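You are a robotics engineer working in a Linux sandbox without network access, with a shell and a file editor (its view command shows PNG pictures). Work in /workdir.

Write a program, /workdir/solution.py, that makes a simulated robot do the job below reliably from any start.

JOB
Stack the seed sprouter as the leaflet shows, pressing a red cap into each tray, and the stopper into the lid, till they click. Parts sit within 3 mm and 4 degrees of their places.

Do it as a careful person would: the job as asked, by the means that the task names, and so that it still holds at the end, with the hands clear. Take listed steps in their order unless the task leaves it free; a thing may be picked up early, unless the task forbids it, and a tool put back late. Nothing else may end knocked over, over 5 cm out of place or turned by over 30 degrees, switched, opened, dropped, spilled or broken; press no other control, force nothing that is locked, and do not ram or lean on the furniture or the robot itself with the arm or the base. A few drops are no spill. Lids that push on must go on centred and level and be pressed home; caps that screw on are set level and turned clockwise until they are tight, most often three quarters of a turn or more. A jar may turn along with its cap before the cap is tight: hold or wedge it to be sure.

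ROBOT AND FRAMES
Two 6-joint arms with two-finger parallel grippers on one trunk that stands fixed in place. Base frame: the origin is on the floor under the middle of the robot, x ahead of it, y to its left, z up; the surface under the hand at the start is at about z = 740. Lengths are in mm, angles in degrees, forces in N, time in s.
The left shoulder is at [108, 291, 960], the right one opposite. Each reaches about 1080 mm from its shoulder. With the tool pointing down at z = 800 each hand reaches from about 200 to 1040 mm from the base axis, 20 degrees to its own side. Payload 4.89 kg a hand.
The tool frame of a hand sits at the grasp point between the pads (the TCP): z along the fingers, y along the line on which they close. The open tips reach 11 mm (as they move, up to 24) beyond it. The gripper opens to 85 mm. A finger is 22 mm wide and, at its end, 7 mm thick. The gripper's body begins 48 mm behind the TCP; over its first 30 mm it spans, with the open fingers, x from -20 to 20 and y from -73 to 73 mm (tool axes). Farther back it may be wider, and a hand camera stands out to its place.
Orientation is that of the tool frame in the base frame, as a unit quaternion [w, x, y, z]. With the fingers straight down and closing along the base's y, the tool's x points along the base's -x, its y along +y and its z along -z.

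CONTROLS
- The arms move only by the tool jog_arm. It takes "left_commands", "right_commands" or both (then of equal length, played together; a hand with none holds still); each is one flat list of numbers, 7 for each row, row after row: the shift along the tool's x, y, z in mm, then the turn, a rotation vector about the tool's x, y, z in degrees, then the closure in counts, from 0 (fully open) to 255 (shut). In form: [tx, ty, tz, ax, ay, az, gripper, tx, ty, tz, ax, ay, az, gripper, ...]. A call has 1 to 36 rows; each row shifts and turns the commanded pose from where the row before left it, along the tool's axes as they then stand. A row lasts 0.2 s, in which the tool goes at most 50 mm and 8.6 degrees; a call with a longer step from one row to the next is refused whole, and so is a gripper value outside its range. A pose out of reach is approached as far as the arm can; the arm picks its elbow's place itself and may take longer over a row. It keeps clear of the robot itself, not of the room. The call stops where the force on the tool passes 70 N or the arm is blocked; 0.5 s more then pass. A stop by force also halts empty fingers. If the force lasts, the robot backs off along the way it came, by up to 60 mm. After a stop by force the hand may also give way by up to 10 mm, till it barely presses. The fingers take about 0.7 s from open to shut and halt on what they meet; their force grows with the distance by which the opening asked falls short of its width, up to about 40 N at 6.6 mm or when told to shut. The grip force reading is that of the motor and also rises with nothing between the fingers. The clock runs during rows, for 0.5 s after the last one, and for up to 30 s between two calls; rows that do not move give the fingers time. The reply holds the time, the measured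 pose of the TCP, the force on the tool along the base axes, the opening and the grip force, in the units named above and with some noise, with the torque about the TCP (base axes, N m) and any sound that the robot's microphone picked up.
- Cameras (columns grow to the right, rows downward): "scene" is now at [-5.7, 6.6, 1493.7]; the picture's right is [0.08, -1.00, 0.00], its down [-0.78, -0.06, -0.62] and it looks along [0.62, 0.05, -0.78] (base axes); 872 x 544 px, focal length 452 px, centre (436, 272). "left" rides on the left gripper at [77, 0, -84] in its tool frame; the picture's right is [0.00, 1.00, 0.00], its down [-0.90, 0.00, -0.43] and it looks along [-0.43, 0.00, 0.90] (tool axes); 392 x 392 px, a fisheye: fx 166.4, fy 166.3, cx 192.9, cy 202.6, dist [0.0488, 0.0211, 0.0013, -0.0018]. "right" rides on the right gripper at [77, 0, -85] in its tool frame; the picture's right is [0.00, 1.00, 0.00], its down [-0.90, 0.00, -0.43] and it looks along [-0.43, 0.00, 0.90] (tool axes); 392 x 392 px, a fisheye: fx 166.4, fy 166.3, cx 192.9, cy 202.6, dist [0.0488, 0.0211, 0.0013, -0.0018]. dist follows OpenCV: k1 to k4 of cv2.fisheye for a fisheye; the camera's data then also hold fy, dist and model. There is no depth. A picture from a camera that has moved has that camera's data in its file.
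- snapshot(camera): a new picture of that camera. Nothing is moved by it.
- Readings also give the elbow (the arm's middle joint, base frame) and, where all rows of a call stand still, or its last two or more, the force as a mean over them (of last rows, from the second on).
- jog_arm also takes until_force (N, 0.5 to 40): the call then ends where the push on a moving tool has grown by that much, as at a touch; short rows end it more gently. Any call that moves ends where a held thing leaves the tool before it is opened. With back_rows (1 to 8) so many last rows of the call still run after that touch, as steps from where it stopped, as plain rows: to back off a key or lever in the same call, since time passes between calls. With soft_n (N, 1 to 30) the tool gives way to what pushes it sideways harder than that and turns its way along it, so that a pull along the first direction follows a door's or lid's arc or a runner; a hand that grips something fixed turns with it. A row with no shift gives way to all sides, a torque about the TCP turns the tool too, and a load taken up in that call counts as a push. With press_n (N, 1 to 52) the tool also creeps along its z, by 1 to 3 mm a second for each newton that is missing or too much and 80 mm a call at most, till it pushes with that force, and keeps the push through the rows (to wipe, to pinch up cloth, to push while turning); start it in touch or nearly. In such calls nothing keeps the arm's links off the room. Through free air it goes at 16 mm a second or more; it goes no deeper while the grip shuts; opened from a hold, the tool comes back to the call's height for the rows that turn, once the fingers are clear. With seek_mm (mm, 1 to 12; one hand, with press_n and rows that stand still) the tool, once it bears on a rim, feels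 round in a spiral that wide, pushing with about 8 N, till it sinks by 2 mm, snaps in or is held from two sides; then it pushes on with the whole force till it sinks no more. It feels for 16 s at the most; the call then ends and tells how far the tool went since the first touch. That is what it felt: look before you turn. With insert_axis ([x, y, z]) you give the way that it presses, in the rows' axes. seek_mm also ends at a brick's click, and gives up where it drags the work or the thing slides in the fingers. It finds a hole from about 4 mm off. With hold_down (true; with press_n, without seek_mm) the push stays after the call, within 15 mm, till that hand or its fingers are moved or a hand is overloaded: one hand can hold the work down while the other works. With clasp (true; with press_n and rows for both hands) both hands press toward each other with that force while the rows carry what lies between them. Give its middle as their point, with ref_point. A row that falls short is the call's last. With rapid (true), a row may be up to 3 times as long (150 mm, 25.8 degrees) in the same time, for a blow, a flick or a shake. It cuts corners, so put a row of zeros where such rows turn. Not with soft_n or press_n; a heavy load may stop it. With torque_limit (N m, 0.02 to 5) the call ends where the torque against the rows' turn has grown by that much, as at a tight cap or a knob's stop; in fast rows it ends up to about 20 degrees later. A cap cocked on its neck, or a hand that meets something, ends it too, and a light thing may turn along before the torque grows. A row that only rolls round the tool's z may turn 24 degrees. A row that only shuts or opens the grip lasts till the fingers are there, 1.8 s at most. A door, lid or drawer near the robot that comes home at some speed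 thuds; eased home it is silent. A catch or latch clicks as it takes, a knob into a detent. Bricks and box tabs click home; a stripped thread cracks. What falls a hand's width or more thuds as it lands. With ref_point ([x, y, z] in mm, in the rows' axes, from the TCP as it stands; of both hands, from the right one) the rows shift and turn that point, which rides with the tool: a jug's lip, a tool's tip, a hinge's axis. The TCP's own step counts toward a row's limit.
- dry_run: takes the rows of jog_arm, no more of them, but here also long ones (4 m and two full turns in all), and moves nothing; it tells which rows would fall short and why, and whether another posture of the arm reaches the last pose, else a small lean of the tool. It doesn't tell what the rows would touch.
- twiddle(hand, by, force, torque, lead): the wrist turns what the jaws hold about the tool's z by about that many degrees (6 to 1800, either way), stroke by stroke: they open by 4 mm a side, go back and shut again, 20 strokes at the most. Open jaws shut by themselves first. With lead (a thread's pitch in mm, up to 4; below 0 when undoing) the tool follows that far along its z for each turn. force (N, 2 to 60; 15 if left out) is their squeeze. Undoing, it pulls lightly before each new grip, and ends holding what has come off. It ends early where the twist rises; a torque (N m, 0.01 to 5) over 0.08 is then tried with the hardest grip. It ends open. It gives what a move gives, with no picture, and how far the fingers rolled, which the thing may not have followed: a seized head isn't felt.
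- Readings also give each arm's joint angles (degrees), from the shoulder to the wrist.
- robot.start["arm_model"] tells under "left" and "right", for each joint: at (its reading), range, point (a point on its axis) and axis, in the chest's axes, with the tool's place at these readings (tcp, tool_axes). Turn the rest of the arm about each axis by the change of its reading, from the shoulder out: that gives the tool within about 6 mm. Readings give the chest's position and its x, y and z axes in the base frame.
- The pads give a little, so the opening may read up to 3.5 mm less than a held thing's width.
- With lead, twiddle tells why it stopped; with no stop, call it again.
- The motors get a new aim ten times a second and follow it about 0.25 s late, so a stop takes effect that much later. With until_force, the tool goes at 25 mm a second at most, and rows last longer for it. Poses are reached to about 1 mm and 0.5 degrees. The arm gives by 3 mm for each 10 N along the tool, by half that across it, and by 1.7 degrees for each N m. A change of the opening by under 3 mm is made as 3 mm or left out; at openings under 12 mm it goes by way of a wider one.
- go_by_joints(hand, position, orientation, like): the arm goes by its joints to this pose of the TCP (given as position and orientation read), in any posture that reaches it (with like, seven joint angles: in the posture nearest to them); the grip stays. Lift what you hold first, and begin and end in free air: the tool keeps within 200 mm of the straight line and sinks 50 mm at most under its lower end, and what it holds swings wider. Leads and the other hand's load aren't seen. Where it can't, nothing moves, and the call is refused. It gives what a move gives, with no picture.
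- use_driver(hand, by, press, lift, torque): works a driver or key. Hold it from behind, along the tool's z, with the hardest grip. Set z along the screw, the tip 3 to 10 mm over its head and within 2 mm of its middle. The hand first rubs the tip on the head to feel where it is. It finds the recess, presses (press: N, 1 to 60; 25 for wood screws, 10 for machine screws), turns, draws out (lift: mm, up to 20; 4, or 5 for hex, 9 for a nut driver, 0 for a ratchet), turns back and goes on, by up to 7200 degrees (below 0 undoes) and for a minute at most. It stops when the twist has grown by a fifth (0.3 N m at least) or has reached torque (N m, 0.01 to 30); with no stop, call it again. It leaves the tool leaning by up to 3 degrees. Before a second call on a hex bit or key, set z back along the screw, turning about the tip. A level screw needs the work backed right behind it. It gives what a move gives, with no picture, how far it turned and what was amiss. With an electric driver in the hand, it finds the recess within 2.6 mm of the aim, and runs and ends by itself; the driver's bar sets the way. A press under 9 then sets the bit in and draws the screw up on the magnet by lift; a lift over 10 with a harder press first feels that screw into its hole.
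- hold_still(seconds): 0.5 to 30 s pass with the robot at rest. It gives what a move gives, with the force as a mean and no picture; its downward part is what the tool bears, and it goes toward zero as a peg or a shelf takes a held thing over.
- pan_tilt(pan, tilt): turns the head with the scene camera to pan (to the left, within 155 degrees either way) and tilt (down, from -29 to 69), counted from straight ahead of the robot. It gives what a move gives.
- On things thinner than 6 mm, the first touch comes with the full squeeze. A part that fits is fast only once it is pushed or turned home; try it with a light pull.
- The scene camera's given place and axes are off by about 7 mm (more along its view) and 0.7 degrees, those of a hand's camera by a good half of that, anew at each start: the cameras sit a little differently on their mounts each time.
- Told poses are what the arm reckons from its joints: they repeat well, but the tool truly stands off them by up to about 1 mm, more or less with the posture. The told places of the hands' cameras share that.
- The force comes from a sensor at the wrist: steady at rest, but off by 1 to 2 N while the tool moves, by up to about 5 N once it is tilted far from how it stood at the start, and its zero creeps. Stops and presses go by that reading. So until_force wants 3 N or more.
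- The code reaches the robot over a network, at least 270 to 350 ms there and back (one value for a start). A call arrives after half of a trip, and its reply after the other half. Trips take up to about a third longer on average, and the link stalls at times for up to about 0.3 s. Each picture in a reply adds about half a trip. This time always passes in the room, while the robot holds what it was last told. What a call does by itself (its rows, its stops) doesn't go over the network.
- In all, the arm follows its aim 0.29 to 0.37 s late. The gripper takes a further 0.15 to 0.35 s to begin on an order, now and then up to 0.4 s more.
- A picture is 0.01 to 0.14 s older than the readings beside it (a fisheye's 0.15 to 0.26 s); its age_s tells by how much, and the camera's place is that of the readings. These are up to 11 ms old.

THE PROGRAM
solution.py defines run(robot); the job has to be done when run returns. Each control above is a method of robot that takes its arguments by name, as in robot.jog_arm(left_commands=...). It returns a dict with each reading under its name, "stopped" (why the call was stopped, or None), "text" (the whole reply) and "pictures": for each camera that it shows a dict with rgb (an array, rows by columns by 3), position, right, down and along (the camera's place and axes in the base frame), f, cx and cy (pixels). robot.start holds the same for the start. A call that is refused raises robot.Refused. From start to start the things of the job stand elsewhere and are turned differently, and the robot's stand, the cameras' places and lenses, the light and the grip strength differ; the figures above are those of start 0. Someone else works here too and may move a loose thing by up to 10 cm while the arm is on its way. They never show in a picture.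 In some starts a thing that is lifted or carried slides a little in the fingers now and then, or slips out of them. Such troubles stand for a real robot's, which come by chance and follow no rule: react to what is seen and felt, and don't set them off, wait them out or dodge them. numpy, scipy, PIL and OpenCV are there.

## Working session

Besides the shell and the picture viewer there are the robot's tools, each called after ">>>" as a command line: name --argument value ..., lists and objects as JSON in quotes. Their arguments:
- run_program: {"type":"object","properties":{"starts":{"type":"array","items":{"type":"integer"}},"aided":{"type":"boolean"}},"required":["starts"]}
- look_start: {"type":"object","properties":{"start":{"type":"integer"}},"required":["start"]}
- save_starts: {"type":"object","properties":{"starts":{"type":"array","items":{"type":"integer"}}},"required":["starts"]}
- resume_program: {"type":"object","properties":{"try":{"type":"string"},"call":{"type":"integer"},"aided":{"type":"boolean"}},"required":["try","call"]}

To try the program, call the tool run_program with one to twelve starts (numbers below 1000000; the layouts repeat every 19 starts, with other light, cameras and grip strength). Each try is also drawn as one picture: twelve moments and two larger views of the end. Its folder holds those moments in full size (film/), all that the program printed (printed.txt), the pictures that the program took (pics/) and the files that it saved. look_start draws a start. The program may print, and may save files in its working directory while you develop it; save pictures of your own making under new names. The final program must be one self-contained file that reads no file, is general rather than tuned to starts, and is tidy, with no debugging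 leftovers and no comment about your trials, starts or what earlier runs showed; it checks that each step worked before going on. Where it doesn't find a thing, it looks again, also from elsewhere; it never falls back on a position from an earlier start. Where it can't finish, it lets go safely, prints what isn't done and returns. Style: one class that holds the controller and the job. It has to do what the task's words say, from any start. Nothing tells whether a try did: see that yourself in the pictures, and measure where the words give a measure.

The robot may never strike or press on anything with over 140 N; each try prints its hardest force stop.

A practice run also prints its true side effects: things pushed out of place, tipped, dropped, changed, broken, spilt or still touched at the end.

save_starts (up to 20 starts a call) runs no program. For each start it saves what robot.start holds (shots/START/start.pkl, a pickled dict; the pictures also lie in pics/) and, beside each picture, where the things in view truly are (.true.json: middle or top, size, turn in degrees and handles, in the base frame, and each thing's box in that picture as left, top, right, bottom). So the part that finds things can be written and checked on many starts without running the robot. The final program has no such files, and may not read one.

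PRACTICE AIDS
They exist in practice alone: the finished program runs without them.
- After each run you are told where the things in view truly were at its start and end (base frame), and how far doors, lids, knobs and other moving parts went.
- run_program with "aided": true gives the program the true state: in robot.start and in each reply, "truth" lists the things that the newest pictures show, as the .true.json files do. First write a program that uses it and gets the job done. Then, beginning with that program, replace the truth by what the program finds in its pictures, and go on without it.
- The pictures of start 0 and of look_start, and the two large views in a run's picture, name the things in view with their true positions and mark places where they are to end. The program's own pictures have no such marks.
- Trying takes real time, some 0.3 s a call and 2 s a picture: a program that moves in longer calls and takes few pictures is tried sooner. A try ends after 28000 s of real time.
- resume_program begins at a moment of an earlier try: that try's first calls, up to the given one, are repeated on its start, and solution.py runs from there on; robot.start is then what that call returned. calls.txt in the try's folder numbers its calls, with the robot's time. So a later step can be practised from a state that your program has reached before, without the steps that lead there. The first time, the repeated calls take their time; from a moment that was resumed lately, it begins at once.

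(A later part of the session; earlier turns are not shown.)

```bash
cd /workdir && wc -l dev/sol.py && sed -n 1,520p dev/sol.py
```

```text
1018 dev/sol.py
"""Stacks the seed sprouter: on the bowl three trays, each with its cap, then the lid with its stopper."""
from itertools import product
from types import SimpleNamespace as Item

import cv2
import numpy as np
from scipy.optimize import least_squares
from scipy.spatial.transform import Rotation

TABLE = 740.0
UP = np.array([0.0, 0.0, 1.0])

# The robot: places in the base frame, then the hand's camera and the shut fingertips in the tool frame.
PARK = {'left': (560, 380, 1120), 'right': (560, -280, 1120)}
ARM_BASE = {'left': (60, 420, 960), 'right': (60, -420, 960)}
TRUNK = [(60, y, -99, 105, 900, 0) for y in range(-360, 361, 60)]
CAMERA = np.array([77.0, 0.0, -84.0])
TIPS = 24.3

# Closures for holding and for pushing, and the turns of the hand to choose from.
SHUT, FIST = 255, 246
YAWS = range(-90, 91, 10)
LEANS = (0, -15, 15, -30, 30)

# The order that the leaflet shows.
STEPS = ('green tray', 'cap', 'orange tray', 'cap', 'yellow tray', 'cap', 'lid', 'stopper')

# Every part is round. Heights count from its underside.
#   rings: (radius, height) of its outline       solids: (inner radius, outer radius, top) as an obstacle
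#   rests: tilts in which it can lie             inside: its solids for a hand that reaches into it
#   floor: where a stray part lies on it         rise, socket: where the next large or small part sits
#   grip: height of the TCP when it is taken     rim: the TCP's distance from its axis
#   waist: the middle of what the pads hold      entry: how far it sinks into its seat
#   opening: closure before the grasp            widths: openings that mean it is held
TRAY = dict(small=False, radius=61, height=36, rings=((56, 1), (61, 9), (61, 36)),
            solids=((-99, 61, 36),), inside=((58, 130, 36), (-99, 61, 11), (-99, 4, 22)), floor=11, rise=29, socket=11,
            grip=40, rim=58.7, opening=170, widths=(1.8, 9), entry=7)
KINDS = {
    'bowl': Item(colour='white', small=False, radius=61, height=42, rings=((61, 0), (61, 42)),
                 solids=((-99, 61, 42),), floor=3, rise=35),
    'green tray': Item(colour='green', **TRAY),
    'orange tray': Item(colour='orange', **TRAY),
    'yellow tray': Item(colour='yellow', **TRAY),
    'lid': Item(colour='white', small=False, radius=60, height=27, rings=((60, 9), (60.5, 10), (18, 27)),
                solids=((-99, 61, 10), (-99, 18, 27)), floor=10, socket=19,
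                grip=38, rim=0, opening=80, widths=(32, 39), entry=7),
    'cap': Item(colour='red', small=True, radius=7.8, height=17, rings=((7.8, 0), (7.8, 17)),
                solids=((-99, 10, 17),), grip=30, waist=8.5, opening=150, widths=(12, 19), entry=11,
                rests=(0, 90, 180)),
    'stopper': Item(colour='blue', small=True, radius=13.5, height=21, rings=((7.5, 0), (13.5, 8), (13.5, 21)),
                    solids=((-99, 15, 24),), grip=35, waist=14.5, opening=110, widths=(18, 30), entry=8,
                    rests=(0, 53, 90, 180)),
}

# How far a small part stands proud of its seat before it clicks.
DETENT = 1.2

# Hue, its spread and the least saturation of each colour.
HUES = {'red': (355, 16, 0.22), 'orange': (23, 12, 0.35), 'yellow': (49, 13, 0.3),
        'green': (115, 35, 0.2), 'blue': (206, 30, 0.35)}

# How far a fit may shift (mm) and turn (degrees) a part along and about x, y and z.
FLAT = (30, 30, 0, 0, 0, 0)
LEVEL = (30, 30, 10, 0, 0, 0)
ASKEW = (30, 30, 30, 15, 15, 0)


class Sprouter:
    """Finds the parts with the cameras, stacks them one hand at a time and checks every step."""

    def __init__(self, robot):
        self.robot = robot
        self.state = dict(robot.start)
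        self.hand = 'left'
        self.closure = {hand: 0 for hand in PARK}
        self.mount = {camera: np.zeros(6) for camera in ('scene', *PARK)}
        self.load = None
        self.clicks = 0
        self.loose = []
        self.walls = []
        self.stack = []
        self.centre = None
        self.bowl_axis = {}
        self.todo = list(STEPS)
        self.corrections = 4
        self.doubts = []

    # ------------------------------------------------------------------ geometry

    @staticmethod
    def down(yaw=0.0, lean=0.0):
        """Tool axes with the fingers down, turned by yaw and leaning about the closing line."""
        return Rotation.from_euler('ZY', [yaw, 180 + lean], degrees=True).as_matrix()

    @staticmethod
    def frame(axis):
        side = np.cross(axis, [0, 1, 0] if abs(axis[1]) < 0.9 else [1, 0, 0])
        side /= np.linalg.norm(side)
        return np.array([side, np.cross(axis, side), axis]).T

    @staticmethod
    def apart(a, b):
        return float(np.hypot(a[0] - b[0], a[1] - b[1]))

    @staticmethod
    def tilt(part):
        return float(np.degrees(np.arccos(np.clip(part.axis[2], -1, 1))))

    def circles(self, part, rings, count):
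        turn = np.linspace(0, 2 * np.pi, count, endpoint=False)
        local = np.concatenate([np.c_[r * np.cos(turn), r * np.sin(turn), np.full(count, h)] for r, h in rings])
        return part.base + local @ self.frame(part.axis).T

    def shell(self, part, count=24):
        return self.circles(part, KINDS[part.kind].rings, count)

    def middle(self, part):
        return part.base + part.axis * KINDS[part.kind].height / 2

    def underside(self, part):
        return self.shell(part)[:, 2].min() if KINDS[part.kind].small else part.base[2]

    def resting(self, kind, place, floor, axis=UP):
        """A part with its middle over a place and its lowest point on a floor."""
        part = Item(kind=kind, base=np.array([*place[:2], 0.0]) - axis * KINDS[kind].height / 2, axis=axis)
        part.base[2] += floor - self.underside(part)
        return part

    def top(self):
        """The uppermost large part of the stack, where it ought to be."""
        return self.resting(self.stack[-1], self.centre, TABLE + sum(KINDS[kind].rise for kind in self.stack[:-1]))

    def roof(self):
        return self.top().base[2] + KINDS[self.stack[-1]].height if self.stack else TABLE + KINDS['bowl'].height

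    def hand_points(self, width):
        """The outline of the hand in the tool frame."""
        half = width / 2
        fingers = ((11, half, TIPS), (11, half + 7, TIPS), (11, half + 14, 18), (14, half + 20, -3),
                   (16, half + 27, -24), (16, min(half + 48, 70), -50), (20, 73, -63), (20, 73, -80))
        points = [(side_x * x, side_y * y, z) for x, y, z in fingers for side_x in (-1, 0, 1) for side_y in (-1, 1)]
        points += product((-20, 20), (-35, 0, 35), (-45, -75))
        points += product((-54, 62, 98), (-22, 0, 22), (-75, -110))
        points += [(46 * np.cos(a), 46 * np.sin(a), z) for a in np.arange(12) * np.pi / 6 for z in (-86, -160, -230)]
        return np.array(points, float)

    def body(self):
        """The outline of the working hand and its load in the tool frame."""
        if self.load:
            return np.vstack([self.hand_points(self.width()), self.shell(self.load)])
        return self.hand_points(85 - self.closure[self.hand] / 3)

    def placed(self):
        """Every part whose place is known, the stack counting as its top."""
        return self.loose + ([self.top()] if self.stack else [])

    def obstacles(self, target=None):
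        """Rows of x, y, inner radius, outer radius, top and how much the side recedes with height."""
        rows = [(0, 0, -99, 9999, TABLE, 0), *TRUNK, *self.walls]
        for part in self.placed():
            entered = target and 'tray' in part.kind and self.apart(self.middle(target), part.base) < 58
            rows += [(*self.middle(part)[:2], inner, outer, self.underside(part) + top, 0)
                     for inner, outer, top in (KINDS[part.kind].inside if entered else KINDS[part.kind].solids)]
        return np.array(rows, float)

    @staticmethod
    def clearance(points, obstacles):
        """Room round some points. Heights are known well, so a gap above a thing counts for more."""
        x, y, inner, outer, top, recedes = obstacles.T[..., None]
        distance = np.hypot(points[:, 0] - x, points[:, 1] - y)
        beside = np.maximum(inner - distance, distance - outer) + recedes * (points[:, 2] - TABLE)
        above = points[:, 2] - top
        return float(np.maximum(beside, np.where(above > 0, 10, 1) * above).min())

    def in_sight(self, part, position, axes, obstacles):
        """From 1 for a clear line of sight from the hand's camera to a part, down to 0 and less for a blocked one."""
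        foot = np.append(self.middle(part)[:2], self.underside(part) + 7)
        room = self.clearance(np.linspace(foot, position + axes @ CAMERA, 40), obstacles)
        return min(room / (KINDS[part.kind].radius + 6), 1)

    def slack(self, position, axes):
        """How much farther upper arm and forearm could stretch than they have to for a pose."""
        wrist = position - 242 * axes[:, 2] - ARM_BASE[self.hand]
        out = np.hypot(*wrist[:2])
        lean = np.arctan2(axes[:2, 2] @ wrist[:2] / out, -axes[2, 2])
        return 808 - np.hypot(np.sqrt(out ** 2 - 133 ** 2) - 100 * np.cos(lean), wrist[2] - 100 * np.sin(lean))

    # ------------------------------------------------------------------ motion

    def call(self, control, **arguments):
        reply = getattr(self.robot, control)(**arguments)
        self.state.update(reply)
        self.clicks += any(sound in str(reply.get('heard')) for sound in ('snap', 'click'))
        return reply

    def pose(self):
        w, x, y, z = self.state[self.hand + '_orientation']
        return np.array(self.state[self.hand + '_position'], float), Rotation.from_quat([x, y, z, w]).as_matrix()

    def width(self):
        return self.state[self.hand + '_gripper_width']

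    def force(self):
        return np.array(self.state[self.hand + '_force'], float)

    def jog(self, rows, **options):
        """Play rows and return why they were stopped; a lost load or a hard stop ends the attempt."""
        commands = [float(value) for row in rows for value in (*row, self.closure[self.hand])]
        stopped = self.call('jog_arm', **{self.hand + '_commands': commands}, **options)['stopped'] or ''
        if self.load and self.width() < KINDS[self.load.kind].widths[0]:
            kind, self.load = self.load.kind, None
            raise RuntimeError(f'the {kind} slipped out of the fingers')
        if 'its limit' in stopped or 'blocked' in stopped:
            raise RuntimeError(stopped)
        return stopped

    def way(self, position, axes, step):
        """Evenly spaced poses from the present one to another. The wrist never turns round the back."""
        start, start_axes = self.pose()
        first, last = (Rotation.from_matrix(end @ self.down().T).as_rotvec(degrees=True) for end in (start_axes, axes))
        count = int(max(np.linalg.norm(position - start) / step, np.linalg.norm(last - first) / 8)) + 1
        return [(start + share * (position - start),
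                 Rotation.from_rotvec(first + share * (last - first), degrees=True).as_matrix() @ self.down())
                for share in np.linspace(0, 1, count + 1)]

    def move(self, position, axes, within=3.0):
        """Go straight to a pose, or as near to it as the arm reaches."""
        position = np.array(position, float)
        while self.slack(position, axes) < 0:
            position[:2] += 0.002 * (ARM_BASE[self.hand] - position)[:2]
        for _ in range(4):
            way = self.way(position, axes, 25 if self.load else 45)
            rows = [[*((end - start) @ before), *Rotation.from_matrix(before.T @ after).as_rotvec(degrees=True)]
                    for (start, before), (end, after) in zip(way, way[1:])]
            self.jog(rows[:35] + [np.zeros(6)])
            miss = self.pose()[0] - position
            if np.hypot(*miss[:2]) < within and abs(miss[2]) < within + 1 and len(rows) <= 35:
                return
        if np.linalg.norm(miss) > 5:
            raise RuntimeError(f'the {self.hand} hand does not reach {position.round()}')

    def shift(self, vector, count, **options):
        return self.jog([[*(np.array(vector) / count @ self.pose()[1]), 0, 0, 0]] * count, **options)

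    def touch(self, depth, force=4):
        """Sink slowly by some depth at most and tell whether something was met."""
        return 'changed by' in self.shift(-depth * UP, min(int(depth) + 1, 36), until_force=force)

    def grip(self, *closures):
        for closure in closures:
            self.closure[self.hand] = closure
            self.jog([np.zeros(6)])

    def free_level(self, poses, level):
        """The lowest height from a level up at which the hand is clear in all of these poses."""
        points = np.vstack([[*position[:2], 0] + self.body() @ axes.T for position, axes in poses])
        obstacles = self.obstacles()
        while level < 1040 and self.clearance(points + (level - 10) * UP, obstacles) < 15:
            level += 10
        return level

    def over_all(self, axes):
        """The height of the TCP at which hand and load pass over the stack."""
        return self.roof() + 22 - (self.body() @ axes.T)[:, 2].min()

    def travel(self, position, axes, within=3.0):
        """Go up as far as needed, across, and down to a pose."""
        start, start_axes = self.pose()
        position = np.array(position, float)
        level = min(start[2], position[2])
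        if self.apart(start, position) > 110:
            level = max(level, self.over_all(start_axes), self.over_all(axes))
        level = self.free_level(self.way(position, axes, 20), level)
        if start[2] < level - 3:
            self.move([*start[:2], level], start_axes)
        if position[2] < level - 3:
            self.move([*position[:2], level], axes)
        self.move(position, axes, within)

    def park(self):
        if np.linalg.norm(self.pose()[0] - PARK[self.hand]) > 10:
            self.travel(PARK[self.hand], self.down(), within=5)

    def use(self, hand):
        if hand != self.hand:
            self.park()
            self.hand = hand

    # ------------------------------------------------------------------ seeing

    def look(self, camera=None):
        """A new picture, balanced on the grey of the table."""
        camera = camera or self.hand
        raw = self.call('snapshot', camera=camera)['pictures'][camera]
        rgb = raw['rgb'].astype(np.float32)
        high, low = rgb.max(2), rgb.min(2)
        table = rgb[(high > 40) & (high < 130) & (high - low < 0.3 * high)]
        grey = np.median(table, axis=0) if len(table) else np.full(3, 80, np.float32)
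        rgb *= 1 + (grey.mean() / grey - 1) * np.clip((255 - low[..., None]) / 80, 0, 1)
        picture = Item(camera=camera, raw=raw, position=np.array(raw['position'], float), hand=None, tints={},
                       hue=cv2.cvtColor(rgb, cv2.COLOR_RGB2HSV)[..., 0], high=rgb.max(2), low=rgb.min(2),
                       grey=float(grey.mean()))
        if camera != 'scene':
            # Reckoned from the hand's own pose, what the camera sees agrees with where the fingers go.
            position, axes = self.pose()
            picture.position, picture.hand = position + axes @ CAMERA, (position, axes, self.width(), self.load)
        return picture

    @staticmethod
    def tint(picture, colour):
        """How strongly each pixel shows a colour, and a soft mask of it."""
        if colour not in picture.tints:
            chroma = picture.high - picture.low
            if colour == 'white':
                strength = np.maximum(picture.low - np.maximum(chroma - 20, 0), 0)
                needed = 1.2 * picture.grey + 40
            else:
                hue, spread, least = HUES[colour]
                off = np.abs((picture.hue - hue + 180) % 360 - 180)
                strength = chroma * np.clip((spread - off) / 6 + 0.5, 0, 1)
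                needed = least * (picture.high + 20)
            picture.tints[colour] = strength, np.clip(2 * strength / needed - 1.5, 0, 1)
        return picture.tints[colour]

    def eye(self, picture):
        """The camera's place and axes, corrected for how it sits on its mount."""
        mount = self.mount[picture.camera]
        axes = np.array([picture.raw[key] for key in ('right', 'down', 'along')], float).T
        return (picture.position + axes @ mount[:3],
                axes @ Rotation.from_rotvec(mount[3:], degrees=True).as_matrix())

    def project(self, picture, points):
        position, axes = self.eye(picture)
        local, raw = (points - position) @ axes, picture.raw
        radius = np.hypot(local[..., 0], local[..., 1]) + 1e-9
        angle = np.minimum(np.arctan2(radius, local[..., 2]), 1.55)
        if raw.get('model') == 'fisheye':
            spread = angle * np.polyval([*raw['dist'][::-1], 1], angle ** 2)
        else:
            spread = np.tan(angle)
        focal = [raw['f'], raw.get('fy', raw['f'])]
        return local[..., :2] * (spread / radius)[..., None] * focal + [raw['cx'], raw['cy']]

    @staticmethod
    def sample(image, pixels):
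        pixels = pixels.astype(np.float32)
        return cv2.remap(image.astype(np.float32), pixels[..., 0], pixels[..., 1], cv2.INTER_LINEAR)

    def visible(self, picture, points, kind):
        """Which points lie in the picture, hidden neither by the hand nor by another part in it."""
        pixels = self.project(picture, points)
        size = np.array(picture.hue.shape[::-1])
        seen = ((pixels > 4) & (pixels < size - 5)).all(1)
        if picture.hand is None:
            return seen
        position, axes, width, load = picture.hand
        eye = self.eye(picture)[0]
        length = np.linalg.norm(points - eye, axis=1, keepdims=True)
        steps = np.minimum(np.arange(40, 220, 3.0)[:, None, None], length - 3)
        x, y, z = np.moveaxis((eye + steps * (points - eye) / length - position) @ axes, -1, 0)
        outside, tips = np.abs(y) - width / 2, np.interp(width, [28, 42, 64, 85], [26, 24, 20, 13])
        hidden = (np.abs(x) < 13) & (z < tips) & (outside > -0.5) & (outside < 12 + 0.6 * (tips - z))
        hidden |= (np.abs(x) < 25) & ((z < -42) | (z < -20) & (outside > -8))
        if load and load.kind != kind:
            middle, shape = self.middle(load), KINDS[load.kind]
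            hidden |= ((np.hypot(x - middle[0], y - middle[1]) < shape.radius + 3)
                       & (np.abs(z - middle[2]) < shape.height / 2 + 5))
        return seen & ~hidden.any(0) & (np.linalg.norm(pixels - size / 2, axis=1) < size[1] / 2)

    def outline(self, picture, part):
        """The visible points of a part's silhouette, their pixels and the outward normals there."""
        points = self.shell(part, 96)
        rays = points - self.eye(picture)[0]
        local = rays @ self.frame(rays.mean(0) / np.linalg.norm(rays.mean(0)))
        flat = 1000 * local[:, :2] / local[:, 2:]
        hull = cv2.convexHull(flat.astype(np.float32), returnPoints=False).ravel()
        hull = np.append(hull, hull[0])
        run = np.append(0, np.cumsum(np.linalg.norm(np.diff(flat[hull], axis=0), axis=1)))
        evenly = np.linspace(0, run[-1], 72, endpoint=False)
        points = np.array([np.interp(evenly, run, column) for column in points[hull].T]).T
        pixels = self.project(picture, points)
        normals = (np.roll(pixels, -1, 0) - np.roll(pixels, 1, 0))[:, ::-1] * [1, -1]
        normals *= np.sign(np.sum(normals * (pixels - pixels.mean(0))))
        normals /= np.linalg.norm(normals, axis=1, keepdims=True) + 1e-9
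        seen = self.visible(picture, points, part.kind)
        return points[seen], pixels[seen], normals[seen]

    def edges(self, picture, part, reach):
        """Where the part's colour really ends, within some pixels of its expected silhouette."""
        points, pixels, normals = self.outline(picture, part)
        found = np.zeros(len(points), bool)
        if len(points):
            steps = np.arange(-reach - 2, reach + 2.01, 0.25)
            lines = pixels[:, None] + steps[:, None] * normals[:, None]
            strength, mask = (self.sample(image, lines) for image in self.tint(picture, KINDS[part.kind].colour))
            if 'tray' in part.kind:
                # A brightly lit rim loses its hue.
                glare = self.sample(picture.high, lines) - 1.2 * picture.grey
                strength, mask = 0.5 * strength + np.maximum(glare, 0), np.maximum(mask, glare / 100)
            between = steps[1:] - 0.125
            ends = (mask[:, :-1] >= 0.5) & (mask[:, 1:] < 0.5) & (np.abs(between) <= reach)
            outermost = between[::-1][np.argmax(ends[:, ::-1], axis=1)]
            fall = np.maximum(-np.diff(strength, axis=1), 0) ** 2 + 1e-9
            fall *= np.abs(between - outermost[:, None] + 0.3) < 1.8
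            pixels = pixels + (fall @ between / fall.sum(1))[:, None] * normals
            found = ends.any(1)
        return Item(picture=picture, offsets=points[found] - self.middle(part), pixels=pixels[found],
                    normals=normals[found], seen=len(points))

    def fit(self, pictures, part, play, reaches=(8, 4, 2.5), mount_play=(0,) * 6, guides=None):
        """Move a part, and if asked the camera on its mount, till its silhouette fits the pictures.

        The result's match is the share of the silhouette that lies on an edge. Guides tell where
        to look for the edges at first in each picture.
        """
        camera, mount = pictures[0].camera, self.mount[pictures[0].camera]
        start, fitted = self.middle(part), Item(kind=part.kind, base=part.base, axis=part.axis)
        scale = np.array([*play, *mount_play, 0.5], float)
        free, change = scale > 0, np.zeros(13)

        def apply(values):
            change[free] = values * scale[free]
            self.mount[camera] = mount + change[6:12]
            turn = Rotation.from_rotvec(change[3:6], degrees=True).as_matrix()
            fitted.axis = turn @ part.axis
            fitted.base = start + change[:3] - fitted.axis * KINDS[part.kind].height / 2
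            return turn

        def misses(values):
            turn = apply(values) @ turned.T
            return np.concatenate([
                np.sum((view.pixels - self.project(view.picture, self.middle(fitted) + view.offsets @ turn.T))
                       * view.normals, axis=1) for view in views]) - change[12]

        def cost(values):
            miss = misses(values) * 6 / reach
            return np.append(np.sign(miss) * np.sqrt(np.log1p(miss ** 2)), 0.5 * values)

        best = np.zeros(free.sum())
        for reach in reaches:
            turned = apply(best)
            views = [self.edges(picture, guide, reach)
                     for picture, guide in zip(pictures, guides or [fitted] * len(pictures))]
            best, guides = least_squares(cost, best, max_nfev=15, x_scale='jac').x, None
        seen = max(sum(view.seen for view in views), 25 * len(pictures))
        fitted.match = float(np.exp(-(misses(best) / 0.8) ** 2).sum() / seen)
        return fitted

    def plane(self, picture, height, near, within, cell):
        """A grid on a level plane, round a place or over the whole table, and its pixels."""
        low, high = ((230, -620), (1100, 750)) if near is None else (near[:2] - within, near[:2] + within)
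        x, y = np.meshgrid(*(np.arange(a, b, cell) for a, b in zip(low, high)), indexing='ij')
        points = np.stack([x, y, np.full_like(x, height)], axis=-1)
        return points, self.project(picture, points)

    def spots(self, picture, kind, floor, near=None, within=0):
        """Patches of a part's colour and size on a floor, best first."""
        shape = KINDS[kind]
        cell, radius = (2.0 if shape.small else 4.0), shape.radius
        height = floor + (10 if kind == 'lid' else 0.6 * shape.height)
        points, pixels = self.plane(picture, height, near, within + radius + 30, cell)
        mask = self.sample(self.tint(picture, shape.colour)[1], pixels)
        busy = self.sample((picture.high > 1.2 * picture.grey + 50)
                           | (picture.high - picture.low > 0.35 * (picture.high + 20)), pixels)

        def mean(image, inner, outer):
            span = np.arange(-int(outer / cell) - 1, int(outer / cell) + 2) * cell
            distance = np.hypot(span[:, None], span)
            kernel = np.clip(np.minimum(outer - distance, distance - inner) / cell + 0.5, 0, 1)
            return cv2.filter2D(image, -1, (kernel / kernel.sum()).astype(np.float32), borderType=cv2.BORDER_CONSTANT)

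        score = mean(mask, -cell, radius + 2) - mean(mask, radius + 8, radius + 22)
        crowd = mean(busy, radius + 10, radius + 28)
        if near is not None:
            score[np.linalg.norm(points[..., :2] - near[:2], axis=-1) > within] = 0
        count, labels = cv2.connectedComponents((score > 0.35).astype(np.uint8))
        found = []
        for label in range(1, count):
            peak = (labels == label) & (score > score[labels == label].max() - 0.1)
            found.append(self.resting(kind, points[peak].mean(0), floor))
            found[-1].score, found[-1].crowd = score[peak].max(), crowd[peak].mean()
        return sorted(found, key=lambda spot: spot.crowd - spot.score)[:20 if shape.small else 5]

    def brightness(self, picture, part, radii, height):
        """The brightness along some circles round a part's axis."""
        points = self.circles(part, [(radius, height) for radius in radii], 12)
        return self.sample(picture.high + picture.low, self.project(picture, points)[None]) + 1

    def has_bore(self, picture, part):
        """Whether a white part is dark in its middle, as the lid is and the bowl is not."""
        bore, face = self.brightness(picture, part, (2, 5), 27), self.brightness(picture, part, (25,), 10)
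        return np.percentile(bore, 15) < 0.62 * np.median(face)

    def evenness(self, picture, part):
        """How evenly a small part's top face is lit, up to 1. A hollow or a plug in its place shows as uneven."""
        shape = KINDS[part.kind]
        face = self.brightness(picture, part, shape.radius * np.array([0.15, 0.35, 0.55, 0.7]), shape.height)
        return float(np.percentile(face, 10) / np.percentile(face, 90))

    def large_sightings(self, picture, kind, near, within, floors):
        """The large part of a kind if a picture shows it, on the table or on other parts."""
        for floor in floors:
            parts = [self.fit([picture], spot, FLAT if floor == TABLE else ASKEW)
                     for spot in self.spots(picture, kind, floor, near, within) if spot.crowd < 0.5]
            parts = [part for part in parts if part.match > 0.55 and TABLE - 15 < part.base[2] < self.roof() + 30]
            if KINDS[kind].colour == 'white':
                parts = [part for part in parts if self.has_bore(picture, part) == (kind == 'lid')]
            if parts:
                return [max(parts, key=lambda part: part.match)]
        return []

    def small_sightings(self, picture, kind, near, within, beds):
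        """The small parts of a kind that a picture shows, on the table or lying on one of the beds."""
        parts = [spot for spot in self.spots(picture, kind, TABLE, near, within) if spot.score - 0.7 * spot.crowd > 0.45
                 and all(self.apart(spot.base, wall) > wall[3] for wall in self.walls)]
        for bed in beds:
            spots = self.spots(picture, kind, bed.base[2] + KINDS[bed.kind].floor, bed.base, 62)
            parts += [spot for spot in spots if spot.score > 0.55 and spot.crowd > 0.4
                      and self.apart(spot.base, bed.base) < 55]
        return parts
```

```bash
cd /workdir && sed -n 520,1020p dev/sol.py
```

```text
        return parts

    def refind(self, picture, part, within, play=FLAT, reaches=(8, 4, 2.5)):
        """The best fit of a part where it was last seen or near there, in the same posture."""
        floor = self.underside(part)
        spots = self.spots(picture, part.kind, floor, self.middle(part), within)[:3]
        guesses = [part] + [self.resting(part.kind, spot.base, floor, part.axis) for spot in spots]
        return max((self.fit([picture], guess, play, reaches) for guess in guesses), key=lambda fitted: fitted.match)

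    def notice(self, picture, near=None, within=0, sought=None):
        """Note the loose parts that a picture shows; the kind that is sought may also lie on top of others."""
        for kind in [kind for kind in KINDS if kind in self.todo or not self.stack]:
            if KINDS[kind].small:
                beds = [part for part in self.placed() if kind == sought and not KINDS[part.kind].small]
                parts = self.small_sightings(picture, kind, near, within, beds)
            else:
                floors = TABLE + np.array([0, 10, 50, 90] if kind == sought else [0])
                parts = self.large_sightings(picture, kind, near, within, floors)
            parts = [part for part in parts if min(self.apart(part.base, base) for base in ARM_BASE.values()) < 980]
            same = 25 if KINDS[kind].small else np.inf
            self.loose = parts + [old for old in self.loose if old.kind != kind
                                  or all(self.apart(old.base, part.base) > same for part in parts)]

    def find_leaflet(self, picture):
        """Take the white area that is far wider than any part for a wall that leans back."""
        points, pixels = self.plane(picture, TABLE, None, 0, 6.0)
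        white = (self.sample(self.tint(picture, 'white')[1], pixels) > 0.5) & (points[..., 0] > 700)
        count, labels, boxes, _ = cv2.connectedComponentsWithStats(white.astype(np.uint8))
        wide = np.isin(labels, [i for i in range(1, count) if boxes[i, cv2.CC_STAT_WIDTH] * 6 > 300])
        foot = [points[np.argmax(wide[:, i]), i] for i in range(0, wide.shape[1], 4) if wide[:, i].any()]
        self.walls = [(x + back, y, -99, 30, TABLE + 270, 0.25) for x, y, _ in foot for back in range(25, 300, 45)]

    def known(self, kind):
        return [part for part in self.loose if part.kind == kind]

    def missing(self, kind):
        return len(self.known(kind)) < max(self.todo.count(kind), 1)

    def search(self, kind):
        """Look with the head, then with the hands from one place after another, till none of a kind is missing."""
        views = [(hand, (x, side * y, 1030)) for y in (80, 330) for x in (720, 480)
                 for hand, side in (('left', 1), ('right', -1))]
        self.park()
        self.notice(self.look('scene'), sought=kind)
        for hand, position in sorted(views, key=lambda view: view[0] != self.hand):
            if not self.missing(kind):
                return
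            self.use(hand)
            self.closure[hand] = 0
            self.travel(position, self.down())
            self.notice(self.look(), np.array(position, float), 450, sought=kind)

    def recall(self, kind):
        """The part of a kind to go for: one that lies on another first, else the nearest to the stack."""
        if self.missing(kind):
            self.search(kind)
        parts = self.known(kind)
        if not parts:
            raise RuntimeError(f'no {kind} is to be seen')
        if len(parts) > 1:
            parts.sort(key=lambda part: (self.underside(part) < TABLE + 5, self.apart(part.base, self.centre)))
        return parts[0]

    def forget(self, part):
        self.loose = [other for other in self.loose
                      if other.kind != part.kind or self.apart(self.middle(other), self.middle(part)) > 12]

    def view(self, place, level, axes):
        """A picture with the TCP over a place, as low as there is room for from a level up."""
        self.travel([*place[:2], self.free_level([(place, axes)], level)], axes)
        return self.look()

    def inspect(self, part, count=1):
        """Pictures of a part from sides well apart from which nothing hides it."""
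        place, obstacles = self.middle(part), self.obstacles(part)
        level = self.underside(part) + (80 if KINDS[part.kind].small else 110)
        merit, pictures = {}, []
        for yaw in YAWS:
            height = self.free_level([(place, self.down(yaw))], level)
            sight = self.in_sight(part, np.append(place[:2], height), self.down(yaw), obstacles)
            merit[yaw] = 30 * sight - 0.1 * (height - level) - 0.05 * abs(yaw)
        for _ in range(count):
            chosen = max(merit, key=merit.get)
            pictures.append(self.view(place, level, self.down(chosen)))
            merit = {yaw: value - 0.4 * max(60 - abs(yaw - chosen), 0) for yaw, value in merit.items()}
        return pictures

    def examine(self, guess):
        """Find from three sides how a part lies."""
        shape, place, floor = KINDS[guess.kind], self.middle(guess), self.underside(guess)
        pictures = self.inspect(guess, 3)
        if not shape.small:
            return self.fit(pictures, guess, ASKEW, reaches=(14, 8, 4, 2.5))
        axes = [Rotation.from_euler('yz', [tilt, turn], degrees=True).apply(UP)
                for tilt in shape.rests for turn in (range(0, 360, 45) if tilt % 180 else [0])]
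        fits = [self.fit(pictures, self.resting(guess.kind, place, floor, axis), (10, 10, 5, 0, 0, 30))
                for axis in axes]
        # Upright and on its head it has much the same outline, but not the same face.
        even = np.median([self.evenness(picture, fits[0]) for picture in pictures]) > 0.76
        part = max(fits[:-1] if even else fits[1:], key=lambda fitted: fitted.match)
        if abs(self.underside(part) - floor) < 4:
            part.base[2] += floor - self.underside(part)
        return self.right_way_round(part) if part.kind == 'cap' and 20 < self.tilt(part) < 160 else part

    def right_way_round(self, cap):
        """Look at the near end of a lying cap to tell whether it is the closed or the hollow one."""
        other = Item(kind='cap', base=2 * self.middle(cap) - cap.base, axis=-cap.axis, match=cap.match)
        near, far = sorted((cap, other), key=lambda way: way.axis[0])
        axes = self.down(np.degrees(np.arctan2(far.axis[1], far.axis[0])))
        picture = self.view(self.middle(cap) + 45 * near.axis, self.underside(cap) + 45, axes)
        return near if self.evenness(picture, self.refind(picture, near, 6)) > 0.46 else far

    def sight_stack(self, axes, aside=(0, 0, 0)):
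        """Look straight down on the stack and note where its top is."""
        for extra in (0, 0, 80, 0):
            place = self.top().base - axes @ (CAMERA + aside)
            picture = self.view(place, self.over_all(axes) + extra, axes)
            seen = self.refind(picture, self.top(), 150)
            if seen.match > 0.5:
                moved, self.centre = self.apart(seen.base, self.centre), seen.base[:2]
                if moved < 12 and not extra:
                    return picture
        raise RuntimeError('the stack is not where it was')

    def calibrate(self):
        """Find how the hand's camera sits on its mount from views of the bowl, and the bowl's axis."""
        self.mount[self.hand] = np.zeros(6)
        pictures, guides = [], []
        for yaw, height, aside in ((0, 190, 77), (-90, 90, 77), (0, 90, 77), (90, 90, 77), (0, 90, 30)):
            axes = self.down(yaw)
            pictures.append(self.view(self.top().base - aside * axes[:, 0], TABLE + height, axes))
            guides.append(self.refind(pictures[-1], self.top(), 100, LEVEL, (14, 6, 2.5)))
            if guides[0].match < 0.5:
                raise RuntimeError('the bowl is not where it was')
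            self.centre = guides[0].base[:2]
        bowl = self.fit(pictures, self.top(), FLAT, (8, 8, 4, 2.5), (5, 5, 8, 1, 1, 1), guides)
        if bowl.match < 0.7:
            self.mount[self.hand] = np.zeros(6)
            raise RuntimeError(f'the {self.hand} camera does not make out the bowl')
        self.centre = self.bowl_axis[self.hand] = bowl.base[:2]

    # ------------------------------------------------------------------ taking and setting down

    def grasps(self, part):
        """Ways to take a part: a cost, the pose, and the lean of the hand when it sets the part down."""
        shape = KINDS[part.kind]
        if shape.small:
            yield from self.small_grasps(part)
            return
        level = Rotation.align_vectors([part.axis], [UP])[0].as_matrix()
        for yaw, lean, side in product(YAWS, LEANS, (-1, 1)):
            axes = level @ self.down(yaw, lean)
            height = shape.grip - TIPS + 11 * abs(np.sin(np.radians(lean)))
            position = part.base + height * part.axis + side * shape.rim * axes[:, 1] - TIPS * axes[:, 2]
            yield 0.04 * abs(yaw) + 0.3 * abs(lean) + 0.02 * self.apart(position, self.centre), position, axes, lean

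    def small_grasps(self, part):
        """As grasps. One that has fallen over is taken so that the hand can turn it up, if there is room."""
        shape = KINDS[part.kind]
        upright, lying = self.tilt(part) < 20, 20 < self.tilt(part) < 160
        heading = np.degrees(np.arctan2(part.axis[1], part.axis[0]))
        waist = part.base + shape.waist * part.axis
        for yaw in [yaw for yaw in heading + 90 * np.arange(-3, 4) if abs(yaw) < 100] if lying else YAWS:
            along = part.axis @ self.down(yaw)
            turn = np.clip(np.degrees(np.arctan2(along[0], -along[2])), -75, 75)
            ways = [(10 * (not upright) + 0.2 * abs(lean) + 0.4 * abs(offset), lean, lean, offset)
                    for lean, offset in product(LEANS, (0, -5, 5)) if lean * offset >= 0]
            if not upright and abs(along[1]) < 0.2:
                # Half of the turn comes before the grasp, so that the hand stays off the table on both sides.
                ways += [(0, -way / 2, way / 2, -3 * np.sign(way)) for way in ([turn] if lying else [75, -75])]
            for cost, lean, last_lean, offset in ways:
                gap = (shape.grip - TIPS if upright else 1.7) + 11 * abs(np.sin(np.radians(lean)))
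                tips = np.array([*waist[:2], self.underside(part) + gap]) + offset * self.down(yaw)[:, 0]
                axes = self.down(yaw, lean)
                yield cost + 0.03 * abs(yaw), tips - TIPS * axes[:, 2], axes, last_lean

    def choose_grasp(self, part):
        """The plainest grasp with room round the hand, well within reach and with the part in sight."""
        body, obstacles, rated = self.body(), self.obstacles(part), []
        for cost, position, axes, lean in self.grasps(part):
            room = self.clearance(position + body @ axes.T, obstacles)
            slack = self.slack(position + 35 * UP, axes)
            if room > 0.5 and slack > 0:
                sight = max(self.in_sight(part, position + 35 * UP, axes, obstacles), 0)
                rated.append((cost - min(room, 15) - 0.3 * min(slack, 30) - 4 * sight, position, axes, lean))
        if not rated:
            if KINDS[part.kind].small:
                self.rake(part)
            raise RuntimeError(f'there was no room to take the {part.kind}')
        return min(rated, key=lambda way: way[0])[1:]

    def rake(self, part):
        """Put the shut fingertips on a small part that is hemmed in and draw it to where there is more room."""
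        self.closure[self.hand] = FIST
        body, obstacles = self.body(), self.obstacles(part)
        crest = np.append(self.middle(part)[:2], self.shell(part)[:, 2].max())
        pull = max((22 * self.down(yaw)[:, 0] for yaw in range(0, 360, 15)),
                   key=lambda pull: self.clearance((crest + pull)[None], obstacles))
        rated = []
        for yaw, lean, ahead in product(YAWS, LEANS, (-0.3, -0.15, 0, 0.15, 0.3, 0.4)):
            axes = self.down(yaw, lean)
            points = body @ axes.T
            position = crest + ahead * pull - points[points[:, 2] < points[:, 2].min() + 0.1].mean(0)
            room = min(self.clearance(position + points, obstacles), self.slack(position + 35 * UP, axes))
            if room > 1 and (ahead == 0 or (lean == 0 and abs(ahead * pull @ axes[:, 1]) < 3)):
                rated.append((min(room, 4) - 5 * ahead - 0.3 * abs(lean) - 0.01 * abs(yaw), position, axes))
        if rated:
            _, position, axes = max(rated, key=lambda way: way[0])
            self.travel(position + 35 * UP, axes)
            self.move(position + 12 * UP, axes, within=0.6)
            if self.touch(22):
                self.shift(-1.5 * UP, 2)
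                self.shift(pull, 10)
            self.move(self.pose()[0] + 35 * UP, axes)

    def locate(self, kind):
        """Bring the hand that has less far to reach over a part and find how it lies."""
        guess = self.recall(kind)
        place = self.middle(guess)
        self.use(min(ARM_BASE, key=lambda hand: max(self.apart(ARM_BASE[hand], end) for end in (place, self.centre))))
        self.closure[self.hand] = KINDS[kind].opening
        self.forget(guess)
        picture, = self.inspect(guess)
        self.notice(picture, place, 220, sought=kind)
        near = [part for part in self.known(kind) if self.apart(part.base, place) < 35]
        if not near and self.known(kind) and not KINDS[kind].small:
            raise RuntimeError(f'the {kind} has moved')
        if not near and not self.spots(picture, kind, self.underside(guess), place, 35):
            raise RuntimeError(f'the {kind} is not where it was')
        part = min(near, key=lambda part: self.apart(part.base, place), default=guess)
        self.forget(part)
        part = self.refind(picture, part, 12 if near else 35)
        if KINDS[kind].small or self.tilt(part) > 1 or part.base[2] > TABLE + 1 or part.match < 0.6:
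            part = self.examine(part)
        if part.match < 0.33:
            raise RuntimeError(f'it is not clear how the {kind} lies')
        return part

    def take(self, part):
        """Close the fingers on a part after a last look at it; returns the hand's lean for setting it down."""
        shape = KINDS[part.kind]
        position, axes, lean = self.choose_grasp(part)
        self.travel(position + 35 * UP, axes)
        if self.in_sight(part, *self.pose(), self.obstacles(part)) > 0.6:
            seen = self.refind(self.look(), part, 12)
            if seen.match < 0.5 * part.match or self.apart(seen.base, part.base) > 5:
                raise RuntimeError(f'the {part.kind} has moved')
            position, part = position + seen.base - part.base, seen
        self.move(position + 30 * UP, axes, within=0.6)
        if self.touch(self.pose()[0][2] - position[2], force=8) and self.pose()[0][2] > position[2] + 3:
            raise RuntimeError(f'the fingers met something above the {part.kind}')
        self.grip(SHUT)
        if not shape.widths[0] < self.width() < shape.widths[1]:
            raise RuntimeError(f'the fingers missed the {part.kind}')
        # The fingers centre what they close on, and turn a tray square to them.
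        miss = self.pose()[0] - position
        left = miss * UP if 'tray' in part.kind else miss - miss @ axes[:, 1] * axes[:, 1]
        self.load = Item(kind=part.kind, base=(part.base - position - left) @ axes, axis=part.axis @ axes)
        return lean

    def lift(self):
        position, axes = self.pose()
        self.move([*position[:2], max(self.over_all(axes), position[2] + 25)], axes)

    def release(self):
        """Open, by small steps on a tray's wall so as not to flick it, and rise straight up."""
        kind, self.load = self.load.kind, None
        self.grip(*((232, 216, 200) if 'tray' in kind else ()), KINDS[kind].opening)
        position, axes = self.pose()
        self.move(position + 35 * UP, axes)

    def set_aside(self, lean):
        """Set the load down on a free stretch of the table that both hands reach."""
        position, axes, obstacles = self.pose()[0], self.down(0, lean), self.obstacles()[1:]

        def merit(place):
            room = self.clearance(np.array([[*place, TABLE]]), obstacles)
            farthest = max(self.apart(place, base) for base in ARM_BASE.values())
            return min(room, 130) - 0.1 * self.apart(place, position) - 0.3 * max(farthest - 800, 0)

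        places = [self.centre + offset for offset in product(range(-210, 151, 20), range(-330, 331, 20))]
        places = [place for place in places if place[0] > 360 and 380 < self.apart(place, ARM_BASE[self.hand]) < 760]
        place = max(places, key=merit)
        part = self.resting(self.load.kind, place, TABLE, axes @ self.load.axis)
        self.travel(part.base - axes @ self.load.base + 18 * UP, axes)
        self.touch(30)
        self.release()
        self.loose.insert(0, self.resting(part.kind, place, TABLE))

    # ------------------------------------------------------------------ the job

    def offset(self):
        """How far the stack's top is off the bowl's axis. More than its play means that all of it has moved."""
        moved = self.centre - self.bowl_axis[self.hand]
        if np.linalg.norm(moved) > 5:
            self.bowl_axis = {hand: axis + moved for hand, axis in self.bowl_axis.items()}
        return self.centre - self.bowl_axis[self.hand]

    def facing(self, lean=0.0):
        """The hand's axes for work on the stack, turned no more than reach and room call for."""
        def room(yaw, sighting):
            axes = self.down(yaw, lean)
            over = CAMERA if sighting else self.load.base if self.load else TIPS * UP
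            position = np.append(self.centre - (axes @ over)[:2], self.over_all(axes))
            clearance = self.clearance(position + self.body() @ axes.T, self.obstacles())
            return min(self.slack(position, axes), clearance, 30)

        yaw = max(YAWS, key=lambda yaw: 3 * room(yaw, False) + room(yaw, True) - 0.2 * abs(yaw))
        if room(yaw, False) < 0:
            raise RuntimeError(f'the {self.hand} hand does not reach the stack')
        return self.down(yaw, lean)

    def check_load(self, picture):
        """Allow for the load having slid in the fingers."""
        position, axes = self.pose()
        held = Item(kind=self.load.kind, base=position + axes @ self.load.base, axis=axes @ self.load.axis)
        small = KINDS[held.kind].small
        seen = self.fit([picture], held, (0, 0, 6, 0, 0, 0) if small else (3, 3, 6, 0, 0, 0))
        slide, sight = seen.base - held.base, self.middle(held) - picture.position
        if seen.match > 0.35:
            slide[:2] *= np.linalg.norm(slide[:2]) > 3
            # A camera that looks straight down on the load can't tell its height.
            slide[2] *= slide[2] < -2 and np.hypot(*sight[:2]) > 50
            self.load.base = self.load.base + slide @ axes

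    def put_in(self, axes):
        """Lower the load into its seat on the stack, bring a large one onto the bowl's axis and let go."""
        shape, below = KINDS[self.load.kind], KINDS[self.stack[-1]]
        for aside in ((0, 0, 0), (0, 0, 0), (2, 0, 0), (-2, 0, 0), (0, 2, 0), (0, -2, 0)):
            self.check_load(self.sight_stack(axes))
            seat = np.append(self.centre, self.top().base[2] + (below.socket + DETENT if shape.small else below.rise))
            position = seat - axes @ (self.load.base + aside)
            self.move([*position[:2], self.pose()[0][2]], axes)
            self.move(position + (shape.entry + 10) * UP, axes, within=0.3)
            # The first touch may only be the chamfer pushing the part below into line.
            for force in (4, 6 if shape.small else 4):
                met = self.touch(max(self.pose()[0][2] - position[2], 0) + 8, force)
            if met and self.pose()[0][2] < position[2] + 3.5:
                if not shape.small:
                    self.move([*(position[:2] - self.offset()), self.pose()[0][2] + 0.3], axes, within=0.5)
                return self.release()
            self.move([*self.pose()[0][:2], self.over_all(axes)], axes)
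        raise RuntimeError(f'the {self.load.kind} does not go into its seat')

    def press(self, kind, axes, clicks):
        """Press a small part home with the shut fingertips, giving way sideways, till it clicks."""
        top = self.top()
        position = top.base + (KINDS[top.kind].socket + DETENT + KINDS[kind].height + TIPS) * UP
        self.closure[self.hand] = FIST
        self.travel(position + 25 * UP, axes)
        self.move(position + 12 * UP, axes, within=0.4)
        zero = self.force()
        seated = self.touch(18) and self.pose()[0][2] < position[2] + 6
        if seated:
            way = np.zeros(3)
            for _ in range(18):
                force = self.force() - zero
                if force[2] > (12 if self.clicks > clicks else 54):
                    break
                step = np.append(np.clip(0.15 * force[:2], -0.6, 0.6), -2.5)
                self.shift(step, 2)
                way += step
            self.shift(-way, 4)
        self.move([*self.pose()[0][:2], self.over_all(axes)], axes)
        if not seated:
            raise RuntimeError(f'the {kind} is not felt in its seat')

    def press_home(self, kind, axes, clicks):
        """Press till the click is heard; without it, look whether the part is in its seat at all."""
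        for _ in range(3):
            self.press(kind, axes, clicks)
            if self.clicks > clicks:
                return
            picture, top = self.sight_stack(axes), self.top()
            seen = self.refind(picture, self.resting(kind, self.centre, top.base[2] + KINDS[top.kind].socket), 6)
            if seen.match < 0.35 or self.apart(seen.base, self.centre) > 4:
                raise RuntimeError(f'the {kind} is not in its seat')
        self.doubts.append(f'no click was heard from the {kind} on the {self.stack[-1]}')

    def centre_top(self):
        """Take hold of the stack's top where it sits and slide it onto the bowl's axis."""
        part = self.top()
        self.stack.pop()
        try:
            self.closure[self.hand] = KINDS[part.kind].opening
            self.take(part)
            position, axes = self.pose()
            goal = self.bowl_axis[self.hand] - (axes @ self.load.base)[:2]
            self.move([*goal, position[2] + 0.5], axes, within=0.4)
            self.release()
        finally:
            self.stack.append(part.kind)
            self.load = None

    def sits_level(self, picture, axes):
        """Whether the stack's top is level and fully down, as seen from above and from the side, and its pose."""
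        pictures = [picture]
        for side in (1, -1):
            place = self.top().base - axes @ (CAMERA + [-20, 40 * side, 0])
            pictures.append(self.view(place, self.over_all(axes), axes))
            seen = self.fit(pictures, self.top(), ASKEW)
            if seen.match > 0.6 and self.tilt(seen) < 2.5 and seen.base[2] < self.top().base[2] + 5:
                return True, seen
        return seen.match < 0.6, seen

    def check_top(self):
        """See that the stack's top sits level and centred. Slide it if it is off, lay it anew if it is askew."""
        kind, axes = self.stack[-1], self.facing()
        level, seen = self.sits_level(self.sight_stack(axes), axes)
        if not level and self.corrections:
            self.corrections -= 1
            self.loose.insert(0, seen)
            self.todo.insert(0, self.stack.pop())
            raise RuntimeError(f'the {kind} does not sit level')
        for _ in range(3):
            if level and np.linalg.norm(self.offset()) > 1.8:
                self.centre_top()
                self.sight_stack(axes)
        if not level or np.linalg.norm(self.offset()) > 2.6:
            self.doubts.append(f'the {kind} does not sit {"centred" if level else "level"}')

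    def add(self, kind):
        """One try at the next step. A small part that has fallen over is first stood up."""
        part = self.locate(kind)
        lean = self.take(part)
        self.lift()
        if KINDS[kind].small and self.tilt(part) > 20:
            self.set_aside(lean)
            return
        clicks = self.clicks
        self.put_in(self.facing(lean))
        if KINDS[kind].small:
            self.press_home(kind, self.facing(), clicks)
        else:
            self.stack.append(kind)
        self.todo.pop(0)
        self.check_top()

    def recover(self):
        """Empty the hand, lift it and look round for what has moved or fallen."""
        if self.load:
            self.set_aside(np.degrees(np.arctan2(self.load.axis[0], -self.load.axis[2])).clip(-45, 45))
        if self.todo:
            self.grip(min(self.closure[self.hand], KINDS[self.todo[0]].opening))
        position, axes = self.pose()
        self.move([*position[:2], max(position[2], self.roof() + 130)], axes)
        self.closure[self.hand] = 0
        self.move(self.pose()[0], self.down())
        if self.stack and self.todo:
            self.notice(self.look(), position, 300, sought=self.todo[0])

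    def begin(self):
        """Park both hands, survey the table and calibrate both cameras on the bowl."""
        for hand in PARK:
            self.use(hand)
        self.park()
        picture = self.look('scene')
        self.find_leaflet(picture)
        self.notice(picture)
        bowl = self.recall('bowl')
        self.forget(bowl)
        self.stack, self.centre = ['bowl'], bowl.base[:2]
        try:
            for hand in PARK:
                self.use(hand)
                self.calibrate()
        except RuntimeError:
            self.stack = []
            raise

    def run(self):
        tries = 0
        while self.todo and tries < 12:
            left, tries = len(self.todo), tries + 1
            try:
                if self.stack:
                    self.add(self.todo[0])
                else:
                    self.begin()
            except (RuntimeError, ValueError, self.robot.Refused) as trouble:
                print('Trying again:', trouble)
                self.safely(self.recover)
            if len(self.todo) < left:
                tries = 0
        self.safely(self.park)
        for doubt in self.doubts:
            print('Not sure:', doubt)
        print('Not done: ' + ', '.join(self.todo) if self.todo else 'The sprouter is stacked.')

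    def safely(self, action):
        for _ in range(2):
            try:
                return action()
            except (RuntimeError, ValueError, self.robot.Refused) as trouble:
                print('Trouble:', trouble)


def run(robot):
    Sprouter(robot).run()
```

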